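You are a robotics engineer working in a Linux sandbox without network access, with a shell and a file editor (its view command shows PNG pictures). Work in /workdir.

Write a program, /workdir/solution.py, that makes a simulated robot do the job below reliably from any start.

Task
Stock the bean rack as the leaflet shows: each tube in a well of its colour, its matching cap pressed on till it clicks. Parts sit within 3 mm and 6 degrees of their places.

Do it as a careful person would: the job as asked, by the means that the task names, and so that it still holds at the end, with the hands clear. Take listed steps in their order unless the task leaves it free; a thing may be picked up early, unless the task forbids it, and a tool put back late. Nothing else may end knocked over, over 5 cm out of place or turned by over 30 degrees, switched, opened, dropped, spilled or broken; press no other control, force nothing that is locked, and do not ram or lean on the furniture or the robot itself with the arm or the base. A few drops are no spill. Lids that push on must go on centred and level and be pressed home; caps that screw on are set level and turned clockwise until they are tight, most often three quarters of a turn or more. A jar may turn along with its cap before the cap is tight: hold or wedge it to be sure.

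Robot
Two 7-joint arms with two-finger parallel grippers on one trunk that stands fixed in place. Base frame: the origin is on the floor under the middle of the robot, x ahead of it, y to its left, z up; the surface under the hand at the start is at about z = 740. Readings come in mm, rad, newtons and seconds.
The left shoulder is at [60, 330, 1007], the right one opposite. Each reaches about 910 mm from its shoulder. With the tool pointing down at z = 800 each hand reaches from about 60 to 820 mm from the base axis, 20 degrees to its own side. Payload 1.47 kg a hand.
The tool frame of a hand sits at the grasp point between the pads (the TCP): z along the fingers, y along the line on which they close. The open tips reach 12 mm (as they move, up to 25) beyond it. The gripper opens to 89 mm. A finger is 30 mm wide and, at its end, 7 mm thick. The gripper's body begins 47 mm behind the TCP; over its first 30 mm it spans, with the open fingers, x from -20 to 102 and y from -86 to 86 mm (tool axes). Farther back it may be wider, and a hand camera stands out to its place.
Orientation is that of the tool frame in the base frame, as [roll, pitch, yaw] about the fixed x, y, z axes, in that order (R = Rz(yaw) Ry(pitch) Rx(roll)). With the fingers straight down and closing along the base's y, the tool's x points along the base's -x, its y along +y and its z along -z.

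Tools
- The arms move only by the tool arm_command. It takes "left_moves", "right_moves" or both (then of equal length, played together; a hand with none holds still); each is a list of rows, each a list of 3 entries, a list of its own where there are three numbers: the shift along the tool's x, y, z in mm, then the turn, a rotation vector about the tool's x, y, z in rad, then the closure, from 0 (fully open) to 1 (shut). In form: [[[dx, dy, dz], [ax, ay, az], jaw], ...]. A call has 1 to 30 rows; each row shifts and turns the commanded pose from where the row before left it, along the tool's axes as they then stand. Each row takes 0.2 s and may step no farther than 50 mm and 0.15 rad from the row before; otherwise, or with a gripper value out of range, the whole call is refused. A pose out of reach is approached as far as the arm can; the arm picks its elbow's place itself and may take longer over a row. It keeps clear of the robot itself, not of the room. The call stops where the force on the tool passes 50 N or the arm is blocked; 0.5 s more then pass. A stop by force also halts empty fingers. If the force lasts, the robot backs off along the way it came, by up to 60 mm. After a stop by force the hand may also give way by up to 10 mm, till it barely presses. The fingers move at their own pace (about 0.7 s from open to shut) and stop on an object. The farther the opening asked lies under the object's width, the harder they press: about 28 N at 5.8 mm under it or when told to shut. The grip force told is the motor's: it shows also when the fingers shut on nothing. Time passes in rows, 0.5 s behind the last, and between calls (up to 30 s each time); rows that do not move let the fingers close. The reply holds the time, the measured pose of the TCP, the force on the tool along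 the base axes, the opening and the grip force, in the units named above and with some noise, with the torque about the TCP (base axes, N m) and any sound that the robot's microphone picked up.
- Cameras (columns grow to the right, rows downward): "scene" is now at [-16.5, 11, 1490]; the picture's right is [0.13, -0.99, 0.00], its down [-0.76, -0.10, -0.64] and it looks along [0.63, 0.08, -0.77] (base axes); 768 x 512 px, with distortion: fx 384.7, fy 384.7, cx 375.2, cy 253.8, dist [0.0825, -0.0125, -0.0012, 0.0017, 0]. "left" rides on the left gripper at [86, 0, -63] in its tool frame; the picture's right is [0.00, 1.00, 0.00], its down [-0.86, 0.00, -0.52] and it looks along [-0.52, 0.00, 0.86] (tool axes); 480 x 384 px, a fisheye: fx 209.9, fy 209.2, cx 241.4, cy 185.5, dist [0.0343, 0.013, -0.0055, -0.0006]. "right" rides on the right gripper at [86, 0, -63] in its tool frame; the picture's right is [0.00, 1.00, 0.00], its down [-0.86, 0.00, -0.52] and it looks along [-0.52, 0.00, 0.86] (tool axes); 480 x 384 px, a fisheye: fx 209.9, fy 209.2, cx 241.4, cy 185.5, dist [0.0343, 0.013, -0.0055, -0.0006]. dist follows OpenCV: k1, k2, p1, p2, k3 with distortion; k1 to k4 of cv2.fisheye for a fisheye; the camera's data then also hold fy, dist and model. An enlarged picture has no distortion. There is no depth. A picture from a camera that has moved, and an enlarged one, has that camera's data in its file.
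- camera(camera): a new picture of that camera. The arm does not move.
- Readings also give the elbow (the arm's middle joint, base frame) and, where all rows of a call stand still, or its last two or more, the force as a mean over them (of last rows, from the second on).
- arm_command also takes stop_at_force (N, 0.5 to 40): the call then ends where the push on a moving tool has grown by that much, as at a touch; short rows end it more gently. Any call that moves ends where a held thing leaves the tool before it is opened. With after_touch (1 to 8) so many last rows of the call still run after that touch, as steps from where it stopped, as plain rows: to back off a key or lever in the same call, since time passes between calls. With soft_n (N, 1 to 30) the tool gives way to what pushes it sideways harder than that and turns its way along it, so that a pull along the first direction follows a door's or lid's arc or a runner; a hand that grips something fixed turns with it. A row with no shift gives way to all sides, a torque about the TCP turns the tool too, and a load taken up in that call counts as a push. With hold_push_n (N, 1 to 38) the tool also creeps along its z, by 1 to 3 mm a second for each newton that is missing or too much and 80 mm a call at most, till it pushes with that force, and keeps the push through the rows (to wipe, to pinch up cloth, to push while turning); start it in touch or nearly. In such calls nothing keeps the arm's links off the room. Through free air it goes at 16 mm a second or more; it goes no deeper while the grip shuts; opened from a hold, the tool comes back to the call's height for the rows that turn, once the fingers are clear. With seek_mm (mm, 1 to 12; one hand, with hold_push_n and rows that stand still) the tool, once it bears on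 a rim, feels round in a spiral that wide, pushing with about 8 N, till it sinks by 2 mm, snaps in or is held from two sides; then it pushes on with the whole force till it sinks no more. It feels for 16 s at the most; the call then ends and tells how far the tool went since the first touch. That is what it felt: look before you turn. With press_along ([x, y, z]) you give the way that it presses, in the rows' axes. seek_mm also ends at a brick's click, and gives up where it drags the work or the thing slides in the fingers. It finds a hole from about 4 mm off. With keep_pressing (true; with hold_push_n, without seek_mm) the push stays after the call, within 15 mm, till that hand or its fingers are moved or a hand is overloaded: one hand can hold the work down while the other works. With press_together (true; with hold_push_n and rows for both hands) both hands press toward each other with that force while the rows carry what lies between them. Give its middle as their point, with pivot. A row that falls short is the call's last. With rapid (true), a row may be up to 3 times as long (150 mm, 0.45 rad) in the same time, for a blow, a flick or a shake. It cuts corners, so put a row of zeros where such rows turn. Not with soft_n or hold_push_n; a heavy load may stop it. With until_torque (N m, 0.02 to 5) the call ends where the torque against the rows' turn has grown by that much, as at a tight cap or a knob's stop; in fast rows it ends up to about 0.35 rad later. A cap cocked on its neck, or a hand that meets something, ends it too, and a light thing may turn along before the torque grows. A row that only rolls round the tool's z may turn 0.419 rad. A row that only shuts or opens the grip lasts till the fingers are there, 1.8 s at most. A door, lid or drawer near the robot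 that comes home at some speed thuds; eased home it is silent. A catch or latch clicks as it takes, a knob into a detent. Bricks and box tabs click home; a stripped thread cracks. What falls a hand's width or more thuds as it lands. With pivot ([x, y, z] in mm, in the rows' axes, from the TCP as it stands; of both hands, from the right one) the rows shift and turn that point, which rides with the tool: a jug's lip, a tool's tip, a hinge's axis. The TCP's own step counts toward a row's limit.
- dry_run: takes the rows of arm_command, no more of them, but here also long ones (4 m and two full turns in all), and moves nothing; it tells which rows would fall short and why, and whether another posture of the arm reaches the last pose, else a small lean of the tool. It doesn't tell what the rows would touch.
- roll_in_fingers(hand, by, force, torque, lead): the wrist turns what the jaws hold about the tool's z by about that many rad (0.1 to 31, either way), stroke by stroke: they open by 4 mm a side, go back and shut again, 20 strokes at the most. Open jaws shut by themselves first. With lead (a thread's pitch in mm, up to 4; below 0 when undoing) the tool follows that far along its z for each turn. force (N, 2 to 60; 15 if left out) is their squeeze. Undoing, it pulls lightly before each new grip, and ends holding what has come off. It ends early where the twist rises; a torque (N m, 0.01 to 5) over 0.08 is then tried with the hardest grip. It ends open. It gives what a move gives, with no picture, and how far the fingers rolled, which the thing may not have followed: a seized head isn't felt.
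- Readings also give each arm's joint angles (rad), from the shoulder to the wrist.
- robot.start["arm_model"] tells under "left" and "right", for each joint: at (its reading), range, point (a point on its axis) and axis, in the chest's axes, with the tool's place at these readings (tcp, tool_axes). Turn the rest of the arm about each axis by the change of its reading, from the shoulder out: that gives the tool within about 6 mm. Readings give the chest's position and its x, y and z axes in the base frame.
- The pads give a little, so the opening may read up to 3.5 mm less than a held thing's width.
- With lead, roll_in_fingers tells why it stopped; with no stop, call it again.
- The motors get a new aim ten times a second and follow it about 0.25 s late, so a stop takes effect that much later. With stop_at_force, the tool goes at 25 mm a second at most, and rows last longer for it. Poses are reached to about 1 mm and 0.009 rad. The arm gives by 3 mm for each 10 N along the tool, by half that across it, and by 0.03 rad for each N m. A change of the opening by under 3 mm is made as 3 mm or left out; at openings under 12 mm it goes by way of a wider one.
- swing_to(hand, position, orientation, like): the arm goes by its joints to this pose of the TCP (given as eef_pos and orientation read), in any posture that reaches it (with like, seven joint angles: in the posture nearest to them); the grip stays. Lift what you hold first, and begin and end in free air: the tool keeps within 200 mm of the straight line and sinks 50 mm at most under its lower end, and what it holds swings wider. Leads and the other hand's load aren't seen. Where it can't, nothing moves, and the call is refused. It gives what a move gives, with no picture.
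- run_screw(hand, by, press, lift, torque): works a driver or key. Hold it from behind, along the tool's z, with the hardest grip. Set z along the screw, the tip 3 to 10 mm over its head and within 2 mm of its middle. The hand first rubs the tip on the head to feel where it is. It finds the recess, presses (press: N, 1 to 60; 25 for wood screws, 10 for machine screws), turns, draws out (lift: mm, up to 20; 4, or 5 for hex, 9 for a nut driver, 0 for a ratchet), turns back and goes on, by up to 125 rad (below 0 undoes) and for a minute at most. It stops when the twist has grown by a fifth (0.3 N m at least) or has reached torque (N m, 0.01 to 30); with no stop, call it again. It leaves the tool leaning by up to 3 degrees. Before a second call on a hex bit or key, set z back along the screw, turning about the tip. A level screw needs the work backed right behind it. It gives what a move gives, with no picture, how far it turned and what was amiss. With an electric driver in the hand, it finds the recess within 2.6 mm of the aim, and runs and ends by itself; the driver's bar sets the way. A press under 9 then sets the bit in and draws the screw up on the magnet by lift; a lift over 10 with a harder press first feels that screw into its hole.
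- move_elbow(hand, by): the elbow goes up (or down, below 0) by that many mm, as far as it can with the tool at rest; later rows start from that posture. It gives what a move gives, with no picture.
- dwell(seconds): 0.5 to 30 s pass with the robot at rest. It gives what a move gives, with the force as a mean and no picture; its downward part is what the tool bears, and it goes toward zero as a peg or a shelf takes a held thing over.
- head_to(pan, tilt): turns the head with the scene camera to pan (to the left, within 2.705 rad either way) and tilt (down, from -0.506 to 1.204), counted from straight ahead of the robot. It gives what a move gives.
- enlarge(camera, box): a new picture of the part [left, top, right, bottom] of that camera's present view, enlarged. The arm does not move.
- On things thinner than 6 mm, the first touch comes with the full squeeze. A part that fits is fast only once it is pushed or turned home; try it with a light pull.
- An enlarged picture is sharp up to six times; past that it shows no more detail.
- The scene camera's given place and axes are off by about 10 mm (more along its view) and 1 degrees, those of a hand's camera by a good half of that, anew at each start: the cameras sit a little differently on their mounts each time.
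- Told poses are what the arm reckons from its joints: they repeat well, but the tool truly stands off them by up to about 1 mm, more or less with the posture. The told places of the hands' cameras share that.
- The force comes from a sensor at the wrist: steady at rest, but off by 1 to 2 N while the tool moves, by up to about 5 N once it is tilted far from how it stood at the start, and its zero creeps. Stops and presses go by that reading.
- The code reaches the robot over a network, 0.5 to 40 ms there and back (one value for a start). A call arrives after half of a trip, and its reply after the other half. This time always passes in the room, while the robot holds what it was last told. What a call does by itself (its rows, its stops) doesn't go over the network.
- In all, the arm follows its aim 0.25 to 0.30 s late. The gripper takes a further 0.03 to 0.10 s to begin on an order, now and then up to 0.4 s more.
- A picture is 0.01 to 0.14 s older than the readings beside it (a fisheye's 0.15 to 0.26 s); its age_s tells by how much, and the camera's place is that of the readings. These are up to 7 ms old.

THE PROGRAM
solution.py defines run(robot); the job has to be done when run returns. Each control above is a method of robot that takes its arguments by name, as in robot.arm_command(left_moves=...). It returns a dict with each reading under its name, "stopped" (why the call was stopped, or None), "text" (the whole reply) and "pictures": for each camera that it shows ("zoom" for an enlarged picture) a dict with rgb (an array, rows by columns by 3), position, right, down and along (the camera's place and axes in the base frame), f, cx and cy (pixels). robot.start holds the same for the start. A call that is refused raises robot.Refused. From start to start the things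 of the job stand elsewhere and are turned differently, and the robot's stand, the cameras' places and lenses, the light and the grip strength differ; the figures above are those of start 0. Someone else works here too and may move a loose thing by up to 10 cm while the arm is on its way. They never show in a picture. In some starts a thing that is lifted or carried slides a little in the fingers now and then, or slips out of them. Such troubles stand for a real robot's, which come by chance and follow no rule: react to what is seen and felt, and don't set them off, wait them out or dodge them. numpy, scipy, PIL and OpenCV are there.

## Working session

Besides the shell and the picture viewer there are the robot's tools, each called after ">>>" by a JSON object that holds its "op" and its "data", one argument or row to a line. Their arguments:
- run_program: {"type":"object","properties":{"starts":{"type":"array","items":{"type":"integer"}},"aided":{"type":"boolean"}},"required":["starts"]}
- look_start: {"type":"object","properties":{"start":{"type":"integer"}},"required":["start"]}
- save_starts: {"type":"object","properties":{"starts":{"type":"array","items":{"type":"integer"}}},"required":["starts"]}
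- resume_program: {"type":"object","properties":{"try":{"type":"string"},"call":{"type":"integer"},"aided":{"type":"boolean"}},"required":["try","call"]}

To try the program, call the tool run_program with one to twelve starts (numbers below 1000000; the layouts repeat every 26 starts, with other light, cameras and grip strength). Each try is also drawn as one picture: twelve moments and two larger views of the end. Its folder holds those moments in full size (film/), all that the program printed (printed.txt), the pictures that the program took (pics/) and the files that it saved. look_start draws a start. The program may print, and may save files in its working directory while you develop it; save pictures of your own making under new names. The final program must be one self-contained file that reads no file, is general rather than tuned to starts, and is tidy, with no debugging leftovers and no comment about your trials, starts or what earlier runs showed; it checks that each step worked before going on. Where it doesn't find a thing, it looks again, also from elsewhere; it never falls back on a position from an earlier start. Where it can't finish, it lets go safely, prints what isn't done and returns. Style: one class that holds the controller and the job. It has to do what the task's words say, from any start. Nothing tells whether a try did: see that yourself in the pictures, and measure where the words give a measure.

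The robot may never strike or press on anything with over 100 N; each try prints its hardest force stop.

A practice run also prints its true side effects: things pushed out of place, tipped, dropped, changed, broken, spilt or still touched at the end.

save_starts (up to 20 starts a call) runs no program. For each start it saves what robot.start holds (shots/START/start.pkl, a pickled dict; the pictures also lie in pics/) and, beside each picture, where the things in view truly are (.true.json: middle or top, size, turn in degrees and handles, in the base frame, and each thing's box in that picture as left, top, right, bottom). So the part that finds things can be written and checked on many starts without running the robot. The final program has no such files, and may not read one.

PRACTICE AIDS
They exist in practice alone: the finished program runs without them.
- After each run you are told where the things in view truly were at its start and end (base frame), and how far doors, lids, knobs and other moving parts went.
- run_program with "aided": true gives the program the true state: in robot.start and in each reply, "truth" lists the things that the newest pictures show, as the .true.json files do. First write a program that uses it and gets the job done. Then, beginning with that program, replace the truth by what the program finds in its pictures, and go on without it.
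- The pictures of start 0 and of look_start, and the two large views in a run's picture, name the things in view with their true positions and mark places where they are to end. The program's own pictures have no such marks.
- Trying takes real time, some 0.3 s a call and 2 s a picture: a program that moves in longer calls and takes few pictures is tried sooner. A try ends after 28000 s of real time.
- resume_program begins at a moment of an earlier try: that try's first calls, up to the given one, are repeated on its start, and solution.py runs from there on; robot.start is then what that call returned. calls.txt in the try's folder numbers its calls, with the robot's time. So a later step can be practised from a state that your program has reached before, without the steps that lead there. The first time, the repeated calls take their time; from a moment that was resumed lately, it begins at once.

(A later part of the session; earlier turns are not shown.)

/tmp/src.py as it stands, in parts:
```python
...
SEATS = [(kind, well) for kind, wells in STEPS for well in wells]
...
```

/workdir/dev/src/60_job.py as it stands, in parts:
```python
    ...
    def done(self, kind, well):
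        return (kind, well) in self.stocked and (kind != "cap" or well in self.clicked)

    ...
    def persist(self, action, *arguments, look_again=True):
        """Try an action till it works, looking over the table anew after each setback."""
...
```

```bash
cd /workdir && sed -n 930,1400p solution.py
```

```text
        for collar in self.collars:
            slab(collar + circle(16)[:, :2] * COLLAR_RADIUS, TABLE_Z + BOARD_HEIGHT + COLLAR_HEIGHT)
        if self.leaflet:
            length, width = RACK_HALF
            for near, z in ((-width, LOW_TIER), (0.0, HIGH_TIER)):
                slab(self.on_rack(list(product((-length, length), (near, width), [0]))), TABLE_Z + z)
            foot, top = self.leaflet.corners[:2], self.leaflet.corners[2:]
            for share in np.linspace(0, 1, 60):
                edge = foot + (top - foot) * share
                slab(np.vstack([edge, top - self.leaflet.normal * 200]), edge[:, 2].max() + 5)
            wall = max(top[:, 0].max() + 45, WORK_AREA[-1, 0])
            heights[int(wall - MAP_ORIGIN[0]):] = 2 * TABLE_Z
        for part in parts or self.loose + self.stocked_parts():
            if part is not without:
                self.add_part(heights, part)
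        maps = []
        for margin, growth in zip(MARGINS, np.diff([0, *MARGINS])):
            shape = cv2.MORPH_ELLIPSE if growth < 6 else cv2.MORPH_RECT
            heights = cv2.dilate(heights, cv2.getStructuringElement(shape, (2 * growth + 1,) * 2))
            on_floor = (heights < TABLE_Z + BOARD_HEIGHT + 1) & (margin < MARGINS[-1])
            maps.append((heights + np.where(on_floor, np.float32(1.8), np.float32(margin + 0.8))).ravel())
        return maps

    @staticmethod
    def tip_length(opening):
        """How far the fingers reach beyond the TCP."""
        return np.sqrt(3025 - (opening / 2 - 9) ** 2) - 29.9

    def hand_points(self, opening, with_body=True):
        finger = np.vstack([box_points(FINGER_BOXES[:2], 7.0), box_points(FINGER_BOXES[2:], 12.0)])
        finger = finger + [0, opening / 2, self.tip_length(opening)]
        return np.vstack([finger, finger * [1, -1, 1]] + [box_points(BODY_BOXES, 24.0)] * with_body)

    def load_points(self, hand):
        """The hand and what it holds, in its tool frame."""
        points = self.hand_points(self.reading[hand + "_grip_width"])
        return np.vstack([points, self.hull_points(self.held[hand])]) if self.held[hand] else points

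    @staticmethod
    def placed(points, positions, axes):
        points, positions, axes = (array.astype(np.float32) for array in (points, positions, axes))
        return positions[:, None] + points @ axes.transpose(0, 2, 1)

    def lift_needed(self, terrain, points):
        """For each cloud of points, how far it has to rise to pass over everything near it."""
        return np.max(terrain[-1][self.cells(points)] - points[..., 2], axis=-1)

    # ------------------------------------------------------------------ reach

    def forward(self, hand, joints):
        """For rows of joint angles: the TCP, the tool's axes, and a point on and the direction of each joint."""
        model, count = self.robot.start["arm_model"][hand], len(joints)
        rotation = np.tile(np.transpose(self.robot.start["chest axes"]), (count, 1, 1))
        shift, points, axes = np.tile(self.robot.start["chest position"], (count, 1)), [], []
        for angles, at, point, axis in zip(joints.T, model["at"], np.array(model["point"]), unit(model["axis"])):
            points.append(shift + rotation @ point)
            axes.append(rotation @ axis)
            rotation = rotation @ turn(np.outer(angles - at, axis))
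            shift = points[-1] - rotation @ point
        tool = rotation @ np.transpose(model["tool_axes"])
        return shift + rotation @ np.array(model["tcp"]), tool, np.stack(points, axis=1), np.stack(axes, axis=1)

    def postures(self, hand, positions, axes):
        """Elbow-up joint angles for tool poses, and a cost of each: infinite where it is out of reach."""
        joints = np.tile([0.0, 0.2, 0.0, 1.6, 0.0, 1.3, 0.0], (len(positions), 1))
        shoulder = self.forward(hand, joints[:1])[2][0, 0]
        wrists = positions - WRIST_BEHIND * axes[:, :, 2] - shoulder
        joints[:, 0] = -SIDE[hand] * np.arctan2(wrists[:, 1], wrists[:, 0])
        _, tool, _, spins = self.forward(hand, joints)
        twist = Rotation.from_matrix(tool.transpose(0, 2, 1) @ axes).as_quat(canonical=True)
        joints[:, 6] = 2 * np.arctan2(twist[:, 2], twist[:, 3]) * np.sum(spins[:, 6] * tool[:, :, 2], axis=1)
        for _ in range(9):
            tcp, tool, points, spins = self.forward(hand, joints)
            turns = Rotation.from_matrix(axes @ tool.transpose(0, 2, 1)).as_rotvec()
            error = np.hstack([(positions - tcp) / 300, turns])
            jacobian = np.concatenate([np.cross(spins, tcp[:, None] - points) / 300, spins], axis=2)
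            jacobian[:, 2] = 0
            damped = jacobian @ jacobian.transpose(0, 2, 1) + 1e-3 * np.eye(7)
            step = np.linalg.solve(damped, jacobian @ error[..., None])
            joints += step[..., 0] / np.maximum(np.abs(step).max(axis=1) / 0.7, 1)
        joints[:, 6] = (joints[:, 6] + np.pi) % (2 * np.pi) - np.pi
        low, high = np.transpose(self.robot.start["arm_model"][hand]["range"])
        room = np.minimum(joints - low, high - joints).min(axis=1)
        stretch = np.linalg.norm(points[:, 5] - shoulder, axis=1)
        crossing = np.maximum(-SIDE[hand] * (wrists[:, 1] + shoulder[1]) - 40, 0)
        costs = (np.maximum(stretch - 590, 0) / 40) ** 2 + (crossing / 110) ** 2 + 2 * np.maximum(0.7 - room, 0)
        costs += 0.25 * joints[:, 4] ** 2 + 0.04 * joints[:, 6] ** 2
        spare = np.min([room - 0.2, (FULL_STRETCH - stretch) / 100, (240 - crossing) / 200,
                        joints[:, 5] - 0.15, 1.7 - np.abs(joints[:, 4])], axis=0)
        reserve = 0.04 if self.held[hand] else 0.0
        return joints, np.where((np.abs(error).max(axis=1) < 0.01) & (spare + reserve > 0), costs, np.inf)

    # ------------------------------------------------------------------ grasps

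    def grasps(self, part):
        """Ways to hold a part, as its pose in the tool frame, each with its width and a cost."""
        grasps = []
        for low, high, radius in SHAPES[part.kind].grips:
            tip, hand = self.tip_length(2 * radius), self.hand_points(2 * radius + 2)
            if high - low > 30:
                holds = product(LEANS, np.linspace(low, high, 5 + (high - low > 50) * 2), [0], (-3, 2.2, 6, 9.5, 13))
            else:
                holds = product(LEANS, [(low + high) / 2], (-10, -5, 0, 5, 10), (-1, 1.5, 4, 6, 9, 13))
            for lean, height, aside, depth in holds:
                axis = np.array([np.sin(lean), 0, -np.cos(lean)])
                grasp = self.posed(part, [aside, 0, tip - depth] - axis * height, axis)
                line = grasp.base + np.outer(np.linspace(low, high, 30), axis)
                inset = np.minimum(16 - np.abs(line[:, 0]), np.minimum(tip - line[:, 2], line[:, 2] - tip + 39))
                contact = np.mean(inset > 1.5) * (high - low) / min(high - low, 28)
                if contact <= 0.45 or self.hull_points(grasp)[:, 2].min() <= -40:
                    continue
                if self.distance_to(grasp, hand).min() > 0.3:
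                    covers_band = part.kind == "tube" and np.hypot(*(self.mark_middle(grasp)[::2] - [0, 5])) < 28
                    grasp.width = 2 * radius
                    grasp.cost = (4 * (1 - min(contact, 1)) + 0.25 * max(12 - inset.max(), 0) + 0.03 * abs(aside)
                                  + 0.4 * covers_band)
                    grasps.append(grasp)
        return grasps

    def hand_poses(self, grasps, part, terrain, slack=0.0):
        """The tool's poses that hold a part with each grasp, spun about its axis, and what their room costs."""
        angles = np.radians(range(0, 360, 15 if abs(part.axis[2]) > 0.5 else 5))
        spins = frame_along(part.axis) @ turn(np.outer(angles, UP))
        held_axes = np.array([grasp.axis for grasp in grasps])
        across = unit(np.cross([0, 1, 0], held_axes))
        frames = np.stack([across, np.cross(held_axes, across), held_axes], axis=-1)
        axes = spins[None] @ frames.transpose(0, 2, 1)[:, None]
        positions = part.base - np.einsum("gsij,gj->gsi", axes, np.array([grasp.base for grasp in grasps]))
        tilts = angle_between(axes[..., 2], -UP)
        own = np.zeros(MAP_SHAPE, np.float32)
        self.add_part(own, self.posed(part, part.base - UP * slack, part.axis))
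        poses = Record(positions=positions, axes=axes, grades=np.zeros(tilts.shape, int), lifts=np.zeros(tilts.shape))
        part_lift = self.lift_needed(terrain, self.hull_points(part))
        widths = np.array([grasp.width for grasp in grasps])
        for width in np.unique(widths):
            hands = self.hand_points(width + FINGER_PLAY), self.hand_points(width, False)
            upright = np.argwhere((tilts < STEEPEST_TILT) & (widths == width)[:, None])
            for first in range(0, len(upright), 300):
                batch = tuple(upright[first:first + 300].T)
                points, shut = (self.placed(hand, positions[batch], axes[batch]) for hand in hands)
                cells = self.cells(points)
                passes = np.all(points[..., 2] > own.ravel()[cells], axis=1)
                passes &= np.all(shut[..., 2] > terrain[0][self.cells(shut)], axis=1)
                margins_kept = sum(np.all(points[..., 2] > heights[cells], axis=1) for heights in terrain[:-1])
                poses.grades[batch] = passes * margins_kept
                poses.lifts[batch] = np.maximum(self.lift_needed(terrain, points), max(part_lift, 35)) + 4
        poses.costs = MARGIN_COSTS[poses.grades] + 2.5 * tilts ** 2
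        return poses

    def reach_costs(self, hand, poses, wanted):
        """The costs of poses with the arm's share, for the wanted grasps: down at the part and lifted."""
        costs = np.full(poses.costs.shape, np.inf)
        chosen = np.isfinite(poses.costs) & wanted[:, None]
        if chosen.any():
            down, axes = poses.positions[chosen], poses.axes[chosen]
            lifted = down + np.outer(poses.lifts[chosen], UP)
            reach = self.postures(hand, np.vstack([down, lifted]), np.vstack([axes, axes]))[1]
            noise = self.random.random(chosen.sum()) * 0.4 * min(self.setbacks, 5)
            costs[chosen] = poses.costs[chosen] + reach.reshape(2, -1).mean(axis=0) + noise
        return costs

    @staticmethod
    def least_costs(poses):
        """For each grasp, the least cost of its poses that an arm may reach."""
        wrists = poses.positions - WRIST_BEHIND * poses.axes[..., 2]
        distances = np.minimum(*(np.linalg.norm(wrists - SHOULDER * [1, side, 1], axis=-1) for side in SIDE.values()))
        return np.where(distances < FULL_STRETCH + WRIST_ASIDE, poses.costs, np.inf).min(axis=1)

    @staticmethod
    def shortlist(grasps, costs):
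        """Which grasps are among the four cheapest of their lean."""
        leans = np.array([grasp.axis for grasp in grasps]).round(3)
        alike = np.all(leans[:, None] == leans[None], axis=2)
        return np.isfinite(costs) & (np.sum(alike & (costs[None] < costs[:, None]), axis=1) < 4)

    def mark_in_sight(self, grasp):
        """Whether the hand's own camera can measure a part that is held like this."""
        sight = CAMERA_AT - self.mark_middle(grasp)
        return grasp.kind in ("cap", "funnel") or np.sin(angle_between(sight, grasp.axis)) > 0.36

    def plan_transfer(self, part, goal, terrain):
        """The cheapest hand, grasp and pose to take a part with so that it can be put at the goal, or None."""
        grasps = self.grasps(part)
        take, put = self.hand_poses(grasps, part, terrain), self.hand_poses(grasps, goal, terrain)
        own_costs = np.array([grasp.cost + 1.5 * (not self.mark_in_sight(grasp)) for grasp in grasps])
        wanted = self.shortlist(grasps, own_costs + self.least_costs(take) + self.least_costs(put))
        plans = []
        for hand in SIDE:
            costs = self.reach_costs(hand, take, wanted)
            costs += (own_costs + self.reach_costs(hand, put, np.isfinite(costs).any(axis=1)).min(axis=1))[:, None]
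            best = np.unravel_index(np.argmin(costs), costs.shape)
            plans.append(Record(hand=hand, cost=costs[best], grasp=grasps[best[0]], position=take.positions[best],
                                axes=take.axes[best], lift=take.lifts[best], part=part, goal=goal))
        plan = min(plans, key=lambda plan: plan.cost)
        return plan if np.isfinite(plan.cost) else None

    def plan_putting(self, hand, goal):
        """The best pose to put the held part at the goal with, or to let it go just short of it; or None."""
        terrain = self.terrain()
        for short in (0, 2, 5, 9, 14):
            released = self.posed(goal, goal.base + UP * short, goal.axis)
            poses = self.hand_poses([self.held[hand]], released, terrain, slack=6.0)
            costs = self.reach_costs(hand, poses, np.array([True]))[0]
            best = 0, np.argmin(costs)
            if np.isfinite(costs.min()):
                return Record(position=poses.positions[best], axes=poses.axes[best], lift=poses.lifts[best],
                              short=short)
        return None

    def plan_press(self, cap):
        """The best hand and pose that hold the shut fingers' tips just over the middle of a cap."""
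        touches = []
        for lean in LEANS[np.abs(LEANS) < 0.9]:
            axis = np.array([0, np.sin(lean), -np.cos(lean)])
            edge = np.array([0, -FINGER_BOXES[0][3] * np.sign(lean), self.tip_length(0)])
            touches.append(self.posed(cap, edge - axis * (SHAPES["cap"].height + PRESS_GAP), axis))
            touches[-1].width = 0.0
        poses, plans = self.hand_poses(touches, cap, self.terrain()), []
        for hand in SIDE:
            costs = self.reach_costs(hand, poses, np.full(len(touches), True)) + 0.5 * (hand in self.parked)
            best = np.unravel_index(np.argmin(costs), costs.shape)
            plans.append(Record(hand=hand, cost=costs[best], position=poses.positions[best], axes=poses.axes[best],
                                lift=poses.lifts[best]))
        plan = min(plans, key=lambda plan: plan.cost)
        if np.isinf(plan.cost):
            raise RuntimeError(f"no room to press the {self.name(cap)}")
        return plan

    def seat(self, kind, well):
        """The pose in which a part is stocked."""
        base = WELLS[well] - UP * WELL_DEPTH
        if kind == "cap":
            tube = self.stocked.get(("tube", well))
            base = (tube.base if tube else base) + UP * (SHAPES["tube"].height - CAP_OVERLAP)
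        return Record(kind=kind, colour=self.rack.colours.get(well), base=self.on_rack(base), axis=UP)

    def laid(self, part, spot, axis):
        """A part with this axis that touches the table, its middle over the spot."""
        base = spot - axis * SHAPES[part.kind].height / 2
        return self.posed(part, base + UP * (TABLE_Z - self.lowest_z(part.kind, base, axis)), axis)

    def table_spots(self, part):
        """Poses for a part on the bare table, where both hands reach it: standing, or else lying."""
        cells = np.argwhere(self.bare_table[::5, ::5] > 40) * 5
        spots = np.column_stack([self.from_plan(cells[:, ::-1]), np.full(len(cells), TABLE_Z)])
        room = self.bare_table[tuple(cells.T)]
        room = np.minimum(room, np.max(np.abs((spots - self.rack.origin) @ self.rack.axes)[:, :2] - RACK_HALF, axis=1))
        for other in self.loose:
            if other is not part:
                room = np.minimum(room, self.distance_to(other, spots + UP * 15))
        costs = np.linalg.norm(spots[:, :2] - [430, 0], axis=1) + 5 * np.maximum(85 - room, 0)
        standing, lying = [], []
        for _ in range(2):
            spot = spots[np.argmin(costs)]
            costs += 300 * (np.linalg.norm(spots - spot, axis=1) < 120)
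            standing.append(self.posed(part, spot, UP))
            lying += [self.laid(part, spot, unit([x, y, SHAPES[part.kind].slope]))
                      for x, y in ((-1, 0), (0, 1), (0, -1))]
        return standing + lying

    def plan_move(self, part, seat):
        """Take a part straight to its seat if that is easy, else to the table, to be taken anew from there."""
        terrain, upright = self.terrain(without=part), part.axis[2] > 0.99
        direct = seat and upright and self.plan_transfer(part, seat, terrain)
        spots = self.table_spots(part)
        others = [spot for spot in spots
                  if angle_between(spot.axis, part.axis) > 0.2 or np.linalg.norm(spot.base - part.base) > 60]
        if direct and (direct.cost < 5 or others[0] is not spots[0]):
            return direct
        for spot in others:
            if staged := self.plan_transfer(part, spot, terrain):
                return direct if direct and direct.cost < staged.cost + 3.5 else staged
        return direct or None

    def taking_cost(self, part, terrain):
        grasps = self.grasps(part)
        return np.min(self.least_costs(self.hand_poses(grasps, part, terrain)) + [grasp.cost for grasp in grasps])

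    def pushing_poses(self, part, way):
        """Poses of the shut hand, upright or leaning, with the fingers' narrow side just behind a lying part."""
        hull, across = self.hull_points(part), np.cross(UP, way)
        leans = turn(np.vstack([np.zeros(3), circle(8) * 0.35]))
        yaws = np.arctan2(way[1], way[0]) + np.array([0, np.pi])
        axes = (leans[:, None] @ turn(np.outer(yaws, UP)) @ FINGERS_DOWN).reshape(-1, 3, 3)
        points = self.placed(self.hand_points(0), np.zeros((len(axes), 3)), axes)
        heights = self.lowest_z(part.kind, part.base, part.axis) + 4 - points[..., 2].min(axis=1)
        fronts = np.where(points[..., 2] + heights[:, None] < hull[:, 2].max() + 3, points @ way, -np.inf).max(axis=1)
        behind, asides = np.min(hull @ way) - PUSH_GAP - fronts, (part.base - 12 * axes[..., 2]) @ across
        positions = np.column_stack([behind, asides, heights]) @ [way, across, UP]
        offsets = [across * aside + UP * higher for aside in (0, -5, 5) for higher in (0, 10)]
        return np.vstack([positions + offset for offset in offsets]), np.vstack([axes] * len(offsets))

    def plan_push(self, part):
        """The best way to push a lying part that is hemmed in lengthwise, to where it is easier to take; or None."""
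        terrain, plans = self.terrain(without=part), []
        if abs(part.axis[2]) > 0.4 or (limit := self.taking_cost(part, terrain) - 0.5 * self.setbacks) < 2:
            return None
        for length, way in product((50, 75, 110), np.outer([1, -1], unit(part.axis * [1, 1, 0]))):
            goal = self.posed(part, part.base + way * length, part.axis)
            swept = np.linspace(self.hull_points(part, -3), self.hull_points(goal, -3), 30)
            if not self.over_table(self.mark_middle(goal)) or np.any(swept[..., 2] < terrain[0][self.cells(swept)]):
                continue
            (positions, axes), shift = self.pushing_poses(part, way), way * (length + PUSH_GAP)
            points = self.placed(self.hand_points(0), positions, axes)[:, None] + np.linspace(0, shift, 12)[:, None]
            grades = sum(np.all(points[..., 2] > heights[self.cells(points)], axis=(1, 2)) for heights in terrain[:-1])
            costs = MARGIN_COSTS[grades] / 4 + angle_between(axes[..., 2], -UP)
            costs += self.taking_cost(goal, terrain) + length / 100
            for hand in SIDE:
                reach = np.maximum(*(self.postures(hand, positions + step, axes)[1] for step in (0, shift))) / 4
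                best = np.argmin(costs + reach)
                plans.append(Record(hand=hand, cost=costs[best] + reach[best], position=positions[best],
                                    axes=axes[best], shift=shift, grasp=None, part=part, goal=goal))
        return min((plan for plan in plans if plan.cost < limit), key=lambda plan: plan.cost, default=None)

    def rack_moves(self):
        """The shifts and turns of the rack, the gentlest first, after which its last wells can be filled."""
        seats, needs = [self.seat(*seat) for seat in SEATS], []
        for index in (-1, -2):
            grasps = self.grasps(seats[index])
            poses = self.hand_poses(grasps, seats[index], self.terrain(parts=seats[:index]))
            needs.append((poses, self.shortlist(grasps, poses.costs.min(axis=1))))
        edges = [np.linspace(corners, np.roll(corners, 1, axis=0), 30).reshape(-1, 2)
                 for corners in (*self.boards, self.leaflet.corners[:2, :2])]
        things = np.vstack(edges + [self.hull_points(part)[:, :2] for part in self.loose]) - self.rack.origin[:2]

        def cost(shift, angle):
            seen = [(things - shift[:2] * share) @ (turn(UP * angle * share) @ self.rack.axes)[:2, :2]
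                    for share in (0.5, 1)]
            overlap = np.max(np.min(RACK_HALF + 8 - np.abs(seen), axis=-1))
            turned = angle_between(turn(UP * angle) @ self.rack.axes[:, 0], self.rack_home.along)
            size = np.array([np.linalg.norm(self.rack.origin + shift - self.rack_home.origin), turned]) / RACK_LEEWAY
            return size @ size + 4 * (size.max() > 1) + max(overlap, 0) / 3

        def serves(poses, wanted, shift, angle):
            origin, spin = self.rack.origin, turn(UP * angle)
            positions = origin + shift + (poses.positions - origin) @ spin.T + [14 if shift.any() else 4, 0, 0]
            moved = Record(positions=positions, axes=spin @ poses.axes, costs=poses.costs, lifts=poses.lifts)
            return any(np.isfinite(self.reach_costs(hand, moved, wanted)).any() for hand in SIDE)

        shifts = [-length * way for length in (15, 30, 45, 60, 80, 100) for way in circle(3, -0.75, 1.5)]
        moves = sorted(product(shifts, np.radians([0, -9, 9, -18, 18, -27, 27, -38, 38])), key=lambda move: cost(*move))
        return (move for move in [(np.zeros(3), 0.0), *moves] if all(serves(*need, *move) for need in needs))

    def plan_draw(self, shift, angle):
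        """The best hand and poses to draw the empty rack by its high tier with, or None."""
        terrain, points, spin, plans = self.terrain(), self.hand_points(RACK_OPENING), turn(UP * angle), []
        for hand, along, yaw in product(SIDE, np.linspace(-81, 81, 7), (0, np.pi)):
            grip = self.on_rack([along, WELLS[0, 1], HIGH_TIER - 13 + self.tip_length(RACK_HALF[1])])
            positions = np.array([grip, self.rack.origin + shift + spin @ (grip - self.rack.origin)])
            axes = np.array([np.eye(3), spin]) @ self.rack.axes @ turn(UP * yaw) @ FINGERS_DOWN
            cloud = self.placed(points, positions, axes)[0]
            if np.all(cloud[:, 2] > terrain[1][self.cells(cloud)]):
                cost = self.postures(hand, positions, axes)[1].sum() + abs(along) / 30
                plans.append(Record(hand=hand, cost=cost, positions=positions, axes=axes))
        return min((plan for plan in plans if np.isfinite(plan.cost)), key=lambda plan: plan.cost, default=None)

    # ------------------------------------------------------------------ moving

    def command(self, hand, rows, **options):
        """Play rows on one arm. Returns why they were cut short, or None."""
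        self.parked.discard(hand)
        for first in range(0, len(rows), 30):
            reply = self.call("arm_command", **{hand + "_moves": rows[first:first + 30]}, **options)
            self.check_hold(hand)
            if reply["stopped"]:
                return reply["stopped"]
        return None

    def check_hold(self, hand):
        part = self.held[hand]
        if part and self.reading[hand + "_grip_width"] < 9:
            self.held[hand] = None
            raise RuntimeError(f"the {self.name(part)} slipped out of the fingers")

    def open_to(self, hand, opening):
        self.jaw[hand] = float(np.clip(1 - opening / FULL_OPENING, 0, 1))
        self.command(hand, [[[0, 0, 0], [0, 0, 0], self.jaw[hand]]])

    def glide(self, hand, shift, axes=None, step=45.0, **options):
        """Shift the tool along a straight line, turning it to the axes if any are given."""
        frame = self.pose(hand)[1]
        spin = np.zeros(3) if axes is None else Rotation.from_matrix(frame.T @ axes).as_rotvec()
        count = int(max(np.linalg.norm(shift) / step, np.linalg.norm(spin) / 0.14)) + 1
        shifts = shift @ frame @ turn(np.outer(np.arange(count) / count, spin)) / count
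        rows = [[row.tolist(), (spin / count).tolist(), self.jaw[hand]] for row in shifts]
        return self.command(hand, rows, **options)

    def steer(self, hand, target, axes, point=np.zeros(3), tolerance=0.5, **options):
        """Bring a point of the tool frame to the target. Returns why that was cut short, or None."""
        for attempt in range(5):
            position, frame = self.pose(hand)
            turning = Rotation.from_matrix(frame.T @ axes).magnitude() > 0.012
            shift = target - position - (axes if turning else frame) @ point
            if not turning and np.linalg.norm(shift * [1, 1, 0.5]) < tolerance:
                break
            if stopped := self.glide(hand, shift * (0.8 if attempt else 1), axes if turning else None, **options):
                return stopped
        return None

    def overhead(self, hand, position, axes):
        """A tool position raised to its travelling height, or as far towards that as the arm reaches.

        A part is carried low, so that it cannot fall far, as long as the places of all others are known.
        """
        height = CARRYING_Z if self.held[hand] and not self.missing_seat() else CRUISING_Z
        lift = max(height - position[2] - np.min(self.load_points(hand) @ axes[2]), 0)
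        positions = position + np.outer(np.linspace(lift, 0, 8), UP)
        reachable = np.isfinite(self.postures(hand, positions, np.tile(axes, (8, 1, 1)))[1])
        return positions[np.argmax(reachable)] if reachable.any() else position

    def rise(self, hand):
        """Lift the hand straight up, clear of everything near it."""
        position, axes = self.pose(hand)
        lift = max(self.lift_needed(self.terrain(), position + self.load_points(hand) @ axes.T), 0)
        target = self.overhead(hand, position + UP * min(lift, 200), axes)
        if target[2] > position[2] + 6:
            self.steer(hand, target, axes, tolerance=3, step=15)

    def free_ways(self, hand, start, end):
        """The joint angles to pass between two postures, for ways on which the hand meets nothing."""
        terrain, load = self.terrain(), self.load_points(hand)
        for detour, shares in product(np.linspace(0, 1, 60), ([0.5], [0.05, 0.95])):
            aside = detour * (UP_AND_IN + 0.25 * self.random.normal(size=7))
            vias = [start + share * (end - start) + aside for share in shares if detour]
            path = np.vstack([np.linspace(first, last, 20) for first, last in pairwise([start, *vias, end])])
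            lifts = self.lift_needed(terrain, self.placed(load, *self.forward(hand, path)[:2]))
            if lifts.max() <= max(8, lifts[0], lifts[-1]):
                yield vias

    def follow(self, hand, positions, axes):
        """Move the tool in gentle rows along close poses, the first of which stands for its present one."""
        def steps(picks):
            shifts = np.einsum("ni,nij->nj", np.diff(positions[picks], axis=0), axes[picks[:-1]])
            return shifts, Rotation.from_matrix(axes[picks[:-1]].transpose(0, 2, 1) @ axes[picks[1:]]).as_rotvec()

        progress = np.cumsum([0, *np.max(np.linalg.norm(steps(np.arange(len(axes))), axis=2).T / GENTLE_STEP, axis=1)])
        picks = np.searchsorted(progress, np.linspace(0, progress[-1], int(progress[-1]) + 2))
        rows = [[shift.tolist(), spin.tolist(), self.jaw[hand]] for shift, spin in zip(*steps(picks))]
        if stopped := self.command(hand, rows):
            raise RuntimeError(stopped)

    def lead(self, hand, end):
        """Carry a part to a posture, just over what is in the way. Returns whether it has arrived."""
        positions, axes = self.forward(hand, np.linspace(self.reading[hand + "_joint angles"], end, 400))[:2]
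        needed = self.lift_needed(self.terrain(), self.placed(self.load_points(hand), positions, axes))
        covered = np.cumsum([0, *np.linalg.norm(np.diff(positions, axis=0), axis=1)])
        lifts = np.max(needed + 14 - np.abs(covered[:, None] - covered), axis=1, initial=0)
        positions[:, 2] += lifts
        if lifts.max() > 170 or np.isinf(self.postures(hand, positions[10::10], axes[10::10])[1]).any():
            return False
        self.glide(hand, UP * lifts[0], step=GENTLE_STEP[0])
        self.follow(hand, positions, axes)
        position, frame = self.pose(hand)
        return np.linalg.norm(position - positions[-1]) < 10 and np.abs(frame - axes[-1]).max() < 0.05

    def swing(self, hand, position, axes):
        """Swing through free air to a pose, by way of a higher one where something is in the way."""
        self.rise(hand)
        self.parked.discard(hand)
        end = self.postures(hand, position[None], axes[None])[0][0]
        if self.held[hand] and self.setbacks < 3 and self.lead(hand, end):
            return
        for attempt in range(5):
            start = np.array(self.reading[hand + "_joint angles"])
            way = next(islice(self.free_ways(hand, start, end), 6 * attempt, None), None)
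            if way is None:
                break
            stops = [(*(pose[0] for pose in self.forward(hand, via[None])[:2]), via) for via in way]
            with suppress(self.robot.Refused):
                for stop, frame, joints in stops + [(position, axes, end)]:
                    reply = self.call("swing_to", hand=hand, position=stop.tolist(), like=joints.tolist(),
```

```bash
cd /workdir && sed -n 1400,1875p solution.py; cat dev/build.py
```

```text
                    reply = self.call("swing_to", hand=hand, position=stop.tolist(), like=joints.tolist(),
                                      orientation=Rotation.from_matrix(frame).as_euler("xyz").tolist())
                    self.check_hold(hand)
                    if reply["stopped"]:
                        raise RuntimeError(reply["stopped"])
                return
        raise RuntimeError("no free way for the arm")

    def park(self, hand):
        if hand not in self.parked:
            self.swing(hand, PARKING * [1, SIDE[hand], 1], turn(UP * 0.6 * SIDE[hand]) @ FINGERS_DOWN)
            self.parked.add(hand)

    def travel(self, hand, position, axes):
        """Go to a pose, or to travelling height over it, with the other hand out of the way."""
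        self.park("left" if hand == "right" else "right")
        self.swing(hand, self.overhead(hand, position, axes), axes)

    def hidden(self, terrain, target, eyes):
        """For each eye, whether something stands between it and the target."""
        rays = target + unit(eyes - target)[:, None] * np.arange(30, 170, 5.0)[:, None]
        return np.any(rays[..., 2] < terrain[2][self.cells(rays)], axis=1)

    def look_from(self, hand, target, offset, yaw, radius, part=None):
        """A view of the target's surroundings, from a free place near this offset and yaw of the hand."""
        terrain, count = self.terrain(without=part), 200
        noise = self.random.normal(size=(count, 4)) * np.linspace(0, 1, count)[:, None]
        elsewhere = turn(UP * self.random.normal() * 0.2 * min(self.setbacks, 3))
        eyes = target + np.linalg.norm(offset) * unit(elsewhere @ unit(offset) + 0.35 * noise[:, :3])
        axes = turn(np.outer(yaw + 0.6 * noise[:, 3], UP)) @ FINGERS_DOWN
        axes = shortest_turn(axes @ CLEAR_SIGHT, target - eyes) @ axes
        positions = eyes - axes @ CAMERA_AT
        points = self.placed(self.load_points(hand), positions, axes)
        costs = self.postures(hand, positions, axes)[1] + 2 * np.sum(noise ** 2, axis=1)
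        costs += 8 * self.hidden(terrain, target, eyes) * (part is not None)
        costs[(self.lift_needed(terrain, points) > -10) | (points[..., 2].min(axis=1) < CRUISING_Z)] = np.inf
        if np.isinf(costs.min()):
            raise RuntimeError("no place to look from")
        self.travel(hand, positions[np.argmin(costs)], axes[np.argmin(costs)])
        return self.look(hand, np.vstack([target + circle(16) * radius, target + UP * 70]), (2, 2))

    def bearing(self, hand, point):
        """The direction from a hand's shoulder to a point, as an angle."""
        return np.arctan2(point[1] - SHOULDER[1] * SIDE[hand], point[0] - SHOULDER[0])

    # ------------------------------------------------------------------ looking around

    def get_ready(self):
        """Find the rack and the leaflet, and calibrate all three cameras on the rack's rings."""
        for hand in SIDE:
            self.park(hand)
        self.call("head_to", pan=0.1 * self.random.normal() * min(self.setbacks, 1), tilt=HEAD_TILT)
        self.lenses["scene"] = self.call("camera", camera="scene")["pictures"]["scene"]
        self.rack = self.leaflet = None
        self.find_rack(self.look("scene", WORK_AREA, (3, 2)))
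        backdrop = self.look("scene", LEAFLET_AREA)
        self.find_leaflet(backdrop)
        middle = self.rack.origin + UP * LOW_TIER
        sightings = [self.rings_seen(self.look("scene", middle + circle(16) * 170))]
        for hand, side in SIDE.items():
            for x, y, z, yaw in CALIBRATION_VIEWS:
                view = self.look_from(hand, middle, [x, y * side, z], self.bearing(hand, middle) + yaw * side, 135)
                sightings.append(self.rings_seen(view))
        self.calibrate(list(filter(None, sightings)))
        self.rack_home = Record(origin=self.rack.origin, along=self.rack.axes[:, 0])
        self.find_leaflet(backdrop)

    def overview(self):
        """See the whole table with the scene camera: where the rack stands and where the table is bare."""
        for hand in SIDE:
            self.park(hand)
        view = self.look("scene", WORK_AREA, (3, 2))
        try:
            self.follow_rack(view, 0.5)
        except RuntimeError:
            self.find_rack(view)
        self.map_bare_table(self.look("scene", WORK_AREA * [0.6, 1, 1]))
        return view

    def survey(self):
        """Look over the table with empty hands, each half with the scene camera and twice with its hand's."""
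        self.empty_hands()
        overview = self.overview()
        halves = {hand: [] for hand in SIDE}
        for hand, side in SIDE.items():
            middle = self.rack.origin + [20, 290 * side, 30]
            for offset in np.array(SURVEY_VIEWS) * [1, side, 1]:
                yaw = 0.7 * self.bearing(hand, middle + offset)
                halves[hand].append(self.look_from(hand, middle, offset, yaw, 300))
        self.map_boards([overview, *halves["left"], *halves["right"]])
        for hand in SIDE:
            self.find_parts([overview, *halves.pop(hand)])
        self.seek_missing(overview)
        for cap in self.loose:
            if cap.kind == "cap" and abs(cap.axis[2]) > 0.99:
                self.collars = [collar for collar in self.collars if np.linalg.norm(collar - cap.base[:2]) > 34]

    def missing_seat(self):
        """The seat of a part that is neither stocked, held nor known to lie about, or None."""
        known = [self.name(part) for part in filter(None, [*self.loose, *self.stocked.values(), *self.held.values()])]
        for kind, well in SEATS:
            seat = Record(kind=kind, colour=self.rack.colours.get(well))
            if self.name(seat) not in known:
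                return seat
            known.remove(self.name(seat))
        return None

    def seek_missing(self, overview):
        """Look closely where the overview shows the look of a missing part, and then round the rack."""
        visited = []
        while (seat := self.missing_seat()) and len(visited) < 4:
            look = seat.colour or {"mister": "amber", "funnel": "grey"}[seat.kind]
            explained = self.covered(overview, [self.hull_points(part, 3) for part in self.loose])
            blobs = self.blobs(overview, (self.free_cue(overview, look) > 0) & ~explained)
            behind = self.on_rack(circle(6) * (RACK_HALF[0], RACK_HALF[1] + 40, 0) + UP * 20)
            beside = self.rack.origin + self.random.normal(size=(2, 3)) * [90, 250, 0] + UP * 20
            spots = [*self.at_height(overview, blobs, TABLE_Z + 20), *self.random.permutation([*behind, *beside])]
            spots = [spot for spot in spots if all(np.linalg.norm(spot - other) > 70 for other in visited)]
            spot = next(filter(self.over_table, spots), behind[0])
            visited.append(spot)
            self.find_parts([overview, *self.look_closely("left" if spot[1] > 0 else "right", spot)])

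    def look_closely(self, hand, target, part=None):
        """Two near views of a place, from either side of the way to the hand's shoulder."""
        yaw = self.bearing(hand, target)
        offsets = [turn(UP * (yaw + side)) @ [-150, 0, 235] for side in (-1, 1)]
        return [self.look_from(hand, target, offset, yaw, 125, part) for offset in offsets]

    def look_at_well(self, hand, well, points):
        """A view of the points and of the rings round a well, from where the hand is."""
        return self.look(hand, np.vstack([points, self.on_rack(WELLS[well] + circle(12) * 85)]), (2, 2))

    def inspect(self, hand, part):
        """Measure a loose part and its neighbours from near by."""
        place = self.mark_middle(part)
        self.find_parts(self.look_closely(hand, place, part))
        for other in self.loose:
            if self.name(other) == self.name(part) and np.linalg.norm(self.mark_middle(other) - place) < 25:
                return other
        raise RuntimeError(f"the {self.name(part)} is no longer where it was")

    def measure_held(self, hand, view):
        """Measure how the part sits in the fingers. Returns whether it has slid."""
        (position, axes), expected = self.pose(hand), self.held_part(hand)
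        snug, loose = [2, 0.6, 2, 0.004, 0.012, 0.004], [8, 0.6, 8, 0.004, 0.2, 0.004]
        part = self.measure(expected, [view], snug, (3, 2, 1), axes)
        if part.shares[0] < 0.62 or np.linalg.norm(part.base - expected.base) > 2.2:
            views = [view, self.look("scene", self.hull_points(expected, 40))]
            pads, guesses = position + 10 * axes[:, 2], [self.measure(expected, views, snug, (3, 2, 1.5), axes)]
            for angle, sag in product(np.radians([0, -15, 15, -35, 35]), (0, 10)):
                twist = turn(axes[:, 1] * angle)
                guess = self.posed(expected, pads + twist @ (expected.base - pads) - UP * sag, twist @ expected.axis)
                guesses.append(self.measure(guess, views, loose, (9, 6, 4, 2, 1.5), axes))
            merits = [guess.shares @ [1, 0.5] - 0.7 * angle_between(guess.axis, expected.axis) for guess in guesses]
            best = guesses[np.argmax(merits) * (max(merits) > merits[0] + 0.08)]
            part = part if best is guesses[0] or best.shares[0] < 0.55 else best
        if part.shares[0] < 0.4:
            return False
        width = self.held[hand].width
        self.held[hand] = self.within(part, position, axes)
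        self.held[hand].width = width
        return np.linalg.norm(part.base - expected.base) > 3.5 or angle_between(part.axis, expected.axis) > 0.03

    def seen_at(self, seat, views):
        """The part as the views show it upright in its seat, or None if it is not there."""
        part = self.measure(seat, views, [2, 2, 1, 0.004, 0.004, 0.004], (4, 3, 2, 1.5))
        return part if part.shares.max() > 0.4 and np.linalg.norm(part.base - seat.base) < 4 else None

    # ------------------------------------------------------------------ handling

    def choose(self, seat):
        """Plan the next move towards filling a seat: of a part that belongs there, or of one that blocks it."""
        def awkwardness(part):
            cost = min(self.taking_cost(part, self.terrain(without=part)), 9)
            return cost + part.base[0] / 100 - 3 * part.axis[2] + 1.5 * self.setbacks * self.random.random()

        parts = sorted((part for part in self.loose if self.name(part) == self.name(seat)), key=awkwardness)
        if not parts:
            raise RuntimeError(f"no {self.name(seat)} in view")
        gaps = [min(self.distance_to(other, self.hull_points(part)).min() for part in parts) for other in self.loose]
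        blockers = [self.loose[index] for index in np.argsort(gaps)[len(parts):] if gaps[index] < 70]
        for part, goal in [(part, seat) for part in parts] + [(part, None) for part in blockers]:
            if plan := self.plan_push(part) or self.plan_move(part, goal):
                part = self.inspect(plan.hand, part)
                if plan := self.plan_push(part) or self.plan_move(part, goal):
                    return plan
                break
        raise RuntimeError(f"no room to take a {self.name(seat)}")

    def sight(self, hand, part, terrain):
        """A loose part as the hand's camera sees it from where it is, or as expected if it is hidden there."""
        view = self.look(hand, self.hull_points(part, 15))
        seen = self.measure(part, [view], [1.5, 1.5, 0.3, 0.002, 0.002, 0.01], (4, 3, 2, 1.5))
        edges = np.vstack([piece[0] for piece in self.outline(part, part.base, part.axis, self.eye(view))])
        missing = seen.shares[0] < 0.25 * self.in_plain_sight(view, edges).mean() - 0.05 - 0.1 * self.setbacks
        hidden = self.hidden(terrain, self.mark_middle(part), self.eye(view)[None])[0]
        if missing and not hidden and self.mark_in_sight(self.within(part, *self.pose(hand))):
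            raise RuntimeError(f"the {self.name(part)} is no longer where it was")
        return seen if seen.shares[0] > 0.45 else part

    def lower(self, hand, position, axes):
        """Go down gently to a pose. Returns whether nothing was in the way."""
        if self.steer(hand, position, axes, tolerance=0.8, step=3, stop_at_force=4):
            self.glide(hand, UP * 1.2)
        return self.pose(hand)[0][2] < position[2] + 3.7

    def take(self, plan):
        """Go down to a part, looking at it twice on the way, grip it and lift it."""
        hand, seen, terrain = plan.hand, plan.part, self.terrain(without=plan.part)
        self.travel(hand, plan.position + UP * plan.lift, plan.axes)
        self.open_to(hand, plan.grasp.width + FINGER_PLAY)
        for height in (22, 0):
            seen = self.sight(hand, seen, terrain)
            position = plan.position + self.mark_middle(seen) - self.mark_middle(plan.part)
            if height:
                self.steer(hand, position + UP * (plan.lift - 15), plan.axes, tolerance=1)
            if not self.lower(hand, position + UP * height, plan.axes):
                raise RuntimeError(f"the fingers met something on their way to the {self.name(seen)}")
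        self.open_to(hand, 0)
        if abs(self.reading[hand + "_grip_width"] - plan.grasp.width) > 3.5:
            self.open_to(hand, plan.grasp.width + FINGER_PLAY)
            raise RuntimeError(f"the fingers did not close on the {self.name(seen)}")
        held = self.within(seen, *self.pose(hand))
        self.held[hand] = self.posed(held, held.base * [1, 0, 1], held.axis * [1, 0, 1])
        self.held[hand].width = plan.grasp.width
        self.loose = [other for other in self.loose if other is not plan.part]
        self.rise(hand)

    def push(self, plan):
        """Slide a lying part along the table with the shut fingers."""
        hand = plan.hand
        self.travel(hand, plan.position + UP * 60, plan.axes)
        self.open_to(hand, 0)
        self.steer(hand, plan.position + UP * 60, plan.axes, tolerance=1)
        if not self.lower(hand, plan.position, plan.axes):
            raise RuntimeError(f"the fingers met something on their way to the {self.name(plan.part)}")
        blocked = self.glide(hand, plan.shift, step=2, stop_at_force=6)
        self.glide(hand, -unit(plan.shift) * PUSH_GAP, step=4)
        self.loose = [plan.goal if other is plan.part else other for other in self.loose]
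        plan.goal.support = 0.5
        self.rise(hand)
        if blocked:
            raise RuntimeError(f"the {self.name(plan.part)} does not slide")

    def carry(self, hand, goal):
        """Bring the held part over its goal, allowing for any slide in the fingers. Returns how to put it."""
        for _ in range(3):
            put = self.plan_putting(hand, goal)
            if not put:
                break
            self.travel(hand, put.position + UP * put.lift, put.axes)
            if not self.measure_held(hand, self.look(hand, self.hull_points(self.held_part(hand), 12))):
                return put
        raise RuntimeError(f"the {self.name(goal)} cannot be put down as it is held")

    def let_go(self, hand):
        opening = self.reading[hand + "_grip_width"] + FINGER_PLAY
        self.held[hand] = None
        self.open_to(hand, opening)

    def set_down(self, hand, goal, axes):
        """Lower the held part to a pose on the table below it, and let it go where it touches."""
        if not self.steer(hand, goal.base + UP * 14, axes, self.held[hand].base, tolerance=2, step=5, stop_at_force=4):
            self.glide(hand, -UP * 130, step=1.5, stop_at_force=3)
        if self.held_part(hand).base[2] > goal.base[2] + 25 * max(self.setbacks - 1, 1):
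            raise RuntimeError("something is in the way under the part")
        self.let_go(hand)
        self.loose.append(goal)
        goal.support = 0.5
        self.rise(hand)

    def empty_hands(self):
        """Put what the hands hold on the bare table: standing, lying, or at a pinch as it hangs."""
        for hand in SIDE:
            if self.held[hand] and self.setbacks == 2:
                self.overview()
            if held := self.held[hand]:
                spots = self.table_spots(held)
                spot = next((spot for spot in spots if self.plan_putting(hand, spot)), None)
                if spot and self.setbacks < 4:
                    axes = self.carry(hand, spot).axes
                else:
                    axes = turn(UP * self.bearing(hand, spots[0].base)) @ FINGERS_DOWN
                    spot = self.laid(held, spots[0].base, axes @ held.axis)
                    self.travel(hand, spot.base - axes @ held.base, axes)
                self.set_down(hand, spot, axes)

    def draw_rack_near(self):
        """Slide the empty rack towards the robot if its last wells could not be filled where it stands."""
        for _ in range(3):
            for shift, angle in self.rack_moves():
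                if not shift.any():
                    return
                if plan := self.plan_draw(shift, angle):
                    break
            else:
                return
            hand, (start, end), (axes, end_axes) = plan.hand, plan.positions, plan.axes
            self.travel(hand, start + UP * 60, axes)
            self.open_to(hand, RACK_OPENING)
            self.follow_rack(self.look(hand, self.rack_corners()))
            if not self.lower(hand, start, axes):
                raise RuntimeError("the fingers met something on their way to the rack")
            self.open_to(hand, 0)
            self.glide(hand, end - start, end_axes, step=1.5, stop_at_force=25)
            self.open_to(hand, RACK_OPENING)
            self.glide(hand, UP * 50, step=10)
            self.survey()

    def aim(self, hand, kind, well):
        """The seat as the hand's camera sees it beside the part that is held over it; None if the part has slid."""
        view = self.look_at_well(hand, well, self.hull_points(self.held_part(hand), 5))
        if self.measure_held(hand, view):
            return None
        height = self.follow_rack(view)
        seat = self.seat(kind, well)
        seat.base[2] += height
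        if kind == "cap":
            foot = seat.base - UP * (SHAPES["tube"].height - CAP_OVERLAP)
            tube = Record(kind="tube", colour=seat.colour, base=foot, axis=UP)
            seat.base += self.measure(tube, [view], [0.7, 0.7, 0.2, 1e-4, 1e-4, 1e-4], (2, 1.5, 1)).base - tube.base
        return seat

    def feel_in(self, hand, seat, put):
        """Nudge the held part down lightly, letting the opening's chamfer lead it. Returns whether it went in."""
        rim = seat.base + UP * (CAP_OVERLAP if seat.kind == "cap" else WELL_DEPTH)
        for spread in (0, 0.3 + 0.2 * self.setbacks):
            above = rim + self.random.normal(size=3) * [spread, spread, 0] + UP * 3.5
            self.steer(hand, above, put.axes, self.held[hand].base, tolerance=0.35, step=3)
            for force in (2.5, 3.5, 4.5):
                self.glide(hand, UP * (rim[2] - 6 - self.held_part(hand).base[2]), step=0.7, stop_at_force=force)
                if (height := self.held_part(hand).base[2]) < rim[2] - 3.8:
                    self.glide(hand, UP * (seat.base[2] + put.short - 1 - height), step=1.5, stop_at_force=4)
                    return True
            self.glide(hand, UP * 5)
        return False

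    def put_in(self, hand, kind, well):
        """Put the held part in its seat and see that it sits there."""
        for _ in range(4):
            put = self.carry(hand, self.seat(kind, well))
            self.follow_rack(self.look(hand, self.on_rack(WELLS[well] + circle(12) * 130)))
            above = self.seat(kind, well).base + UP * (WELL_DEPTH + 18)
            if self.steer(hand, above, put.axes, self.held[hand].base, tolerance=1, step=5, stop_at_force=4):
                raise RuntimeError(f"something is in the way of well {well}")
            if (seat := self.aim(hand, kind, well)) and self.feel_in(hand, seat, put):
                break
        else:
            raise RuntimeError(f"the {kind} does not go in at well {well}")
        self.let_go(hand)
        self.stocked[kind, well] = self.within(self.seat(kind, well), self.rack.origin, self.rack.axes)
        self.clicked.discard(well)
        self.rise(hand)
        self.confirm(hand, kind, well)

    def confirm(self, hand, kind, well, near=True):
        """See that a part sits in its seat: from where the hand is, if that is near, or from two other places."""
        seat, part = self.seat(kind, well), None
        if near:
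            view = self.look_at_well(hand, well, self.hull_points(seat, 10))
            self.follow_rack(view)
            part = self.seen_at(self.seat(kind, well), [view])
        part = part or self.seen_at(self.seat(kind, well), self.look_closely(hand, self.mark_middle(seat)))
        if not part:
            del self.stocked[kind, well]
            raise RuntimeError(f"the {self.name(seat)} is not in its seat")
        self.stocked[kind, well].base[:2] = self.within(part, self.rack.origin, self.rack.axes).base[:2]

    def press(self, well):
        """Press a cap home with the shut fingers' tips, harder and harder till it clicks."""
        cap = self.seat("cap", well)
        plan = self.plan_press(cap)
        hand = plan.hand
        self.travel(hand, plan.position + UP * plan.lift, plan.axes)
        self.open_to(hand, 0)
        seen = self.seen_at(cap, [self.look(hand, self.hull_points(cap, 15))])
        if not seen:
            self.confirm(hand, "cap", well)
            self.travel(hand, plan.position + UP * plan.lift, plan.axes)
        position = plan.position + ((seen or self.seat("cap", well)).base - cap.base) * [1, 1, 0]
        self.steer(hand, position, plan.axes, step=15)
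        at_rest = self.call("dwell", seconds=0.5)[hand + "_ft_force"][2]
        self.glide(hand, -UP * (PRESS_GAP + 3), step=1.5)
        shifts = []
        for _ in range(20):
            push = self.reading[hand + "_ft_force"][2] - at_rest
            if self.clicks or push > HARDEST_PRESS - 1.5:
                break
            shifts.append((position - self.pose(hand)[0]) * [0.9, 0.9, 0] - UP * min(3.5, 0.3 * (HARDEST_PRESS - push)))
            if self.glide(hand, shifts[-1]):
                break
        self.glide(hand, UP * 2 - sum(shifts, np.zeros(3)), step=6)
        self.rise(hand)
        if not self.clicks:
            raise RuntimeError(f"the {self.name(cap)} did not click")
        self.clicks = 0
        self.clicked.add(well)

    # ------------------------------------------------------------------ the job

    def done(self, kind, well):
        return (kind, well) in self.stocked and (kind != "cap" or well in self.clicked)

    def stock(self, kind, well):
        """Bring a part to its seat, by way of the table where that takes a new grip, and press a cap home."""
        for _ in range(8):
            seat = self.seat(kind, well)
            for part in self.loose:
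                seated = np.linalg.norm(part.base - seat.base) < 5 and part.axis[2] > 0.995
                if seated and self.name(part) == self.name(seat):
                    self.stocked[kind, well] = self.within(seat, self.rack.origin, self.rack.axes)
                    self.loose = [other for other in self.loose if other is not part]
            if (kind, well) in self.stocked:
                break
            plan = self.choose(seat)
            if not plan.grasp:
                self.push(plan)
                continue
            self.take(plan)
            self.clicks = 0
            if plan.goal is seat:
                self.put_in(plan.hand, kind, well)
            else:
                self.set_down(plan.hand, plan.goal, self.carry(plan.hand, plan.goal).axes)
        if kind == "cap" and (kind, well) in self.stocked and well not in self.clicked:
            self.press(well)
        if not self.done(kind, well):
            raise RuntimeError(f"no way to bring a {kind} to well {well}")

    def review(self):
        """See that the topmost part of every well is still in its seat."""
        for hand in SIDE:
            self.park(hand)
        views = [self.look("scene", self.rack.origin + UP * 60 + circle(16) * 190, (2, 2))]
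        self.follow_rack(views[0])
        for kind, well in list(self.stocked):
            seat = self.seat(kind, well)
            if kind != "tube" and not self.seen_at(seat, views):
                with suppress(RuntimeError):
                    self.confirm("left" if seat.base[1] > 0 else "right", kind, well, near=False)

    def withdraw(self):
        self.empty_hands()
        for hand in SIDE:
            self.park(hand)

    def persist(self, action, *arguments, look_again=True):
        """Try an action till it works, looking over the table anew after each setback."""
        for self.setbacks in range(TRIES):
            try:
                if self.setbacks and look_again:
                    self.survey()
                action(*arguments)
                return True
            except (RuntimeError, ValueError, cv2.error, self.robot.Refused) as trouble:
                print("Setback:", trouble)
        return False

    def run(self):
        if self.persist(self.get_ready, look_again=False) and self.persist(self.survey, look_again=False):
            self.persist(self.draw_rack_near)
            for _ in range(2):
                for kind, well in SEATS:
                    if not self.done(kind, well) and (kind != "cap" or self.done("tube", well)):
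                        self.persist(self.stock, kind, well)
                self.persist(self.review)
                if all(self.done(*seat) for seat in SEATS):
                    break
        self.persist(self.withdraw, look_again=False)
        undone = [f"{kind} at well {well}" for kind, well in SEATS if not self.done(kind, well)]
        print("Not done: " + ", ".join(undone) if undone else "The rack is stocked.")


def run(robot):
    BeanRackStocker(robot).run()
import glob,sys
s=''.join(open(f).read() for f in sorted(glob.glob('/workdir/dev/src/*.py')))
if 'final' not in sys.argv: s+=open('/workdir/dev/debug.py').read()
for a in sys.argv[1:]:
    if a.endswith('.py'): s+='\n\n'+open(a).read()
import ast,collections
for c in ast.walk(ast.parse(s)):
    if isinstance(c,ast.ClassDef):
        d=[n for n,k in collections.Counter(f.name for f in c.body if isinstance(f,ast.FunctionDef)).items() if k>1]
        assert not d,d
compile(s,'solution','exec'); open('/workdir/solution.py','w').write(s); print(len(s.split('\n')),'lines')
```

```bash
cd /workdir/dev && python3 - <<'E'
import glob,re
f='src/60_job.py'; s=open(f).read()
old='''                for kind, well in SEATS:
                    if not self.done(kind, well) and (kind != "cap" or self.done("tube", well)):
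                        self.persist(self.stock, kind, well)
                self.persist(self.review)
'''
new='''                filled = all(self.done(*seat) or self.persist(self.stock, *seat) for seat in SEATS)
                self.persist(self.review if filled else self.survey, look_again=filled)
'''
assert s.count(old)==1
open(f,'w').write(s.replace(old,new))
for f in sorted(glob.glob('src/*.py')):
    s=open(f).read()
    if s.startswith('    # ---'):
        print(f); 
E
for f in src/*.py; do echo "$f: $(head -1 $f | cut -c1-30) | $(tail -1 $f | cut -c1-40)"; done
```

```text
src/10_camera.py
src/20_scene.py
src/30_parts.py
src/00_head.py: """Stock the bean rack as its  | 
src/10_camera.py:     # ------------------------ |         return origin, axes, shares
src/20_scene.py:     # ------------------------ | 
src/30_parts.py:     # ------------------------ |                 self.loose.append(part)
src/40_plan.py:  |         return min((plan for plan in pla
src/50_arm.py:  |         return np.arctan2(point[1] - SHO
src/60_job.py:  |     BeanRackStocker(robot).run()
```

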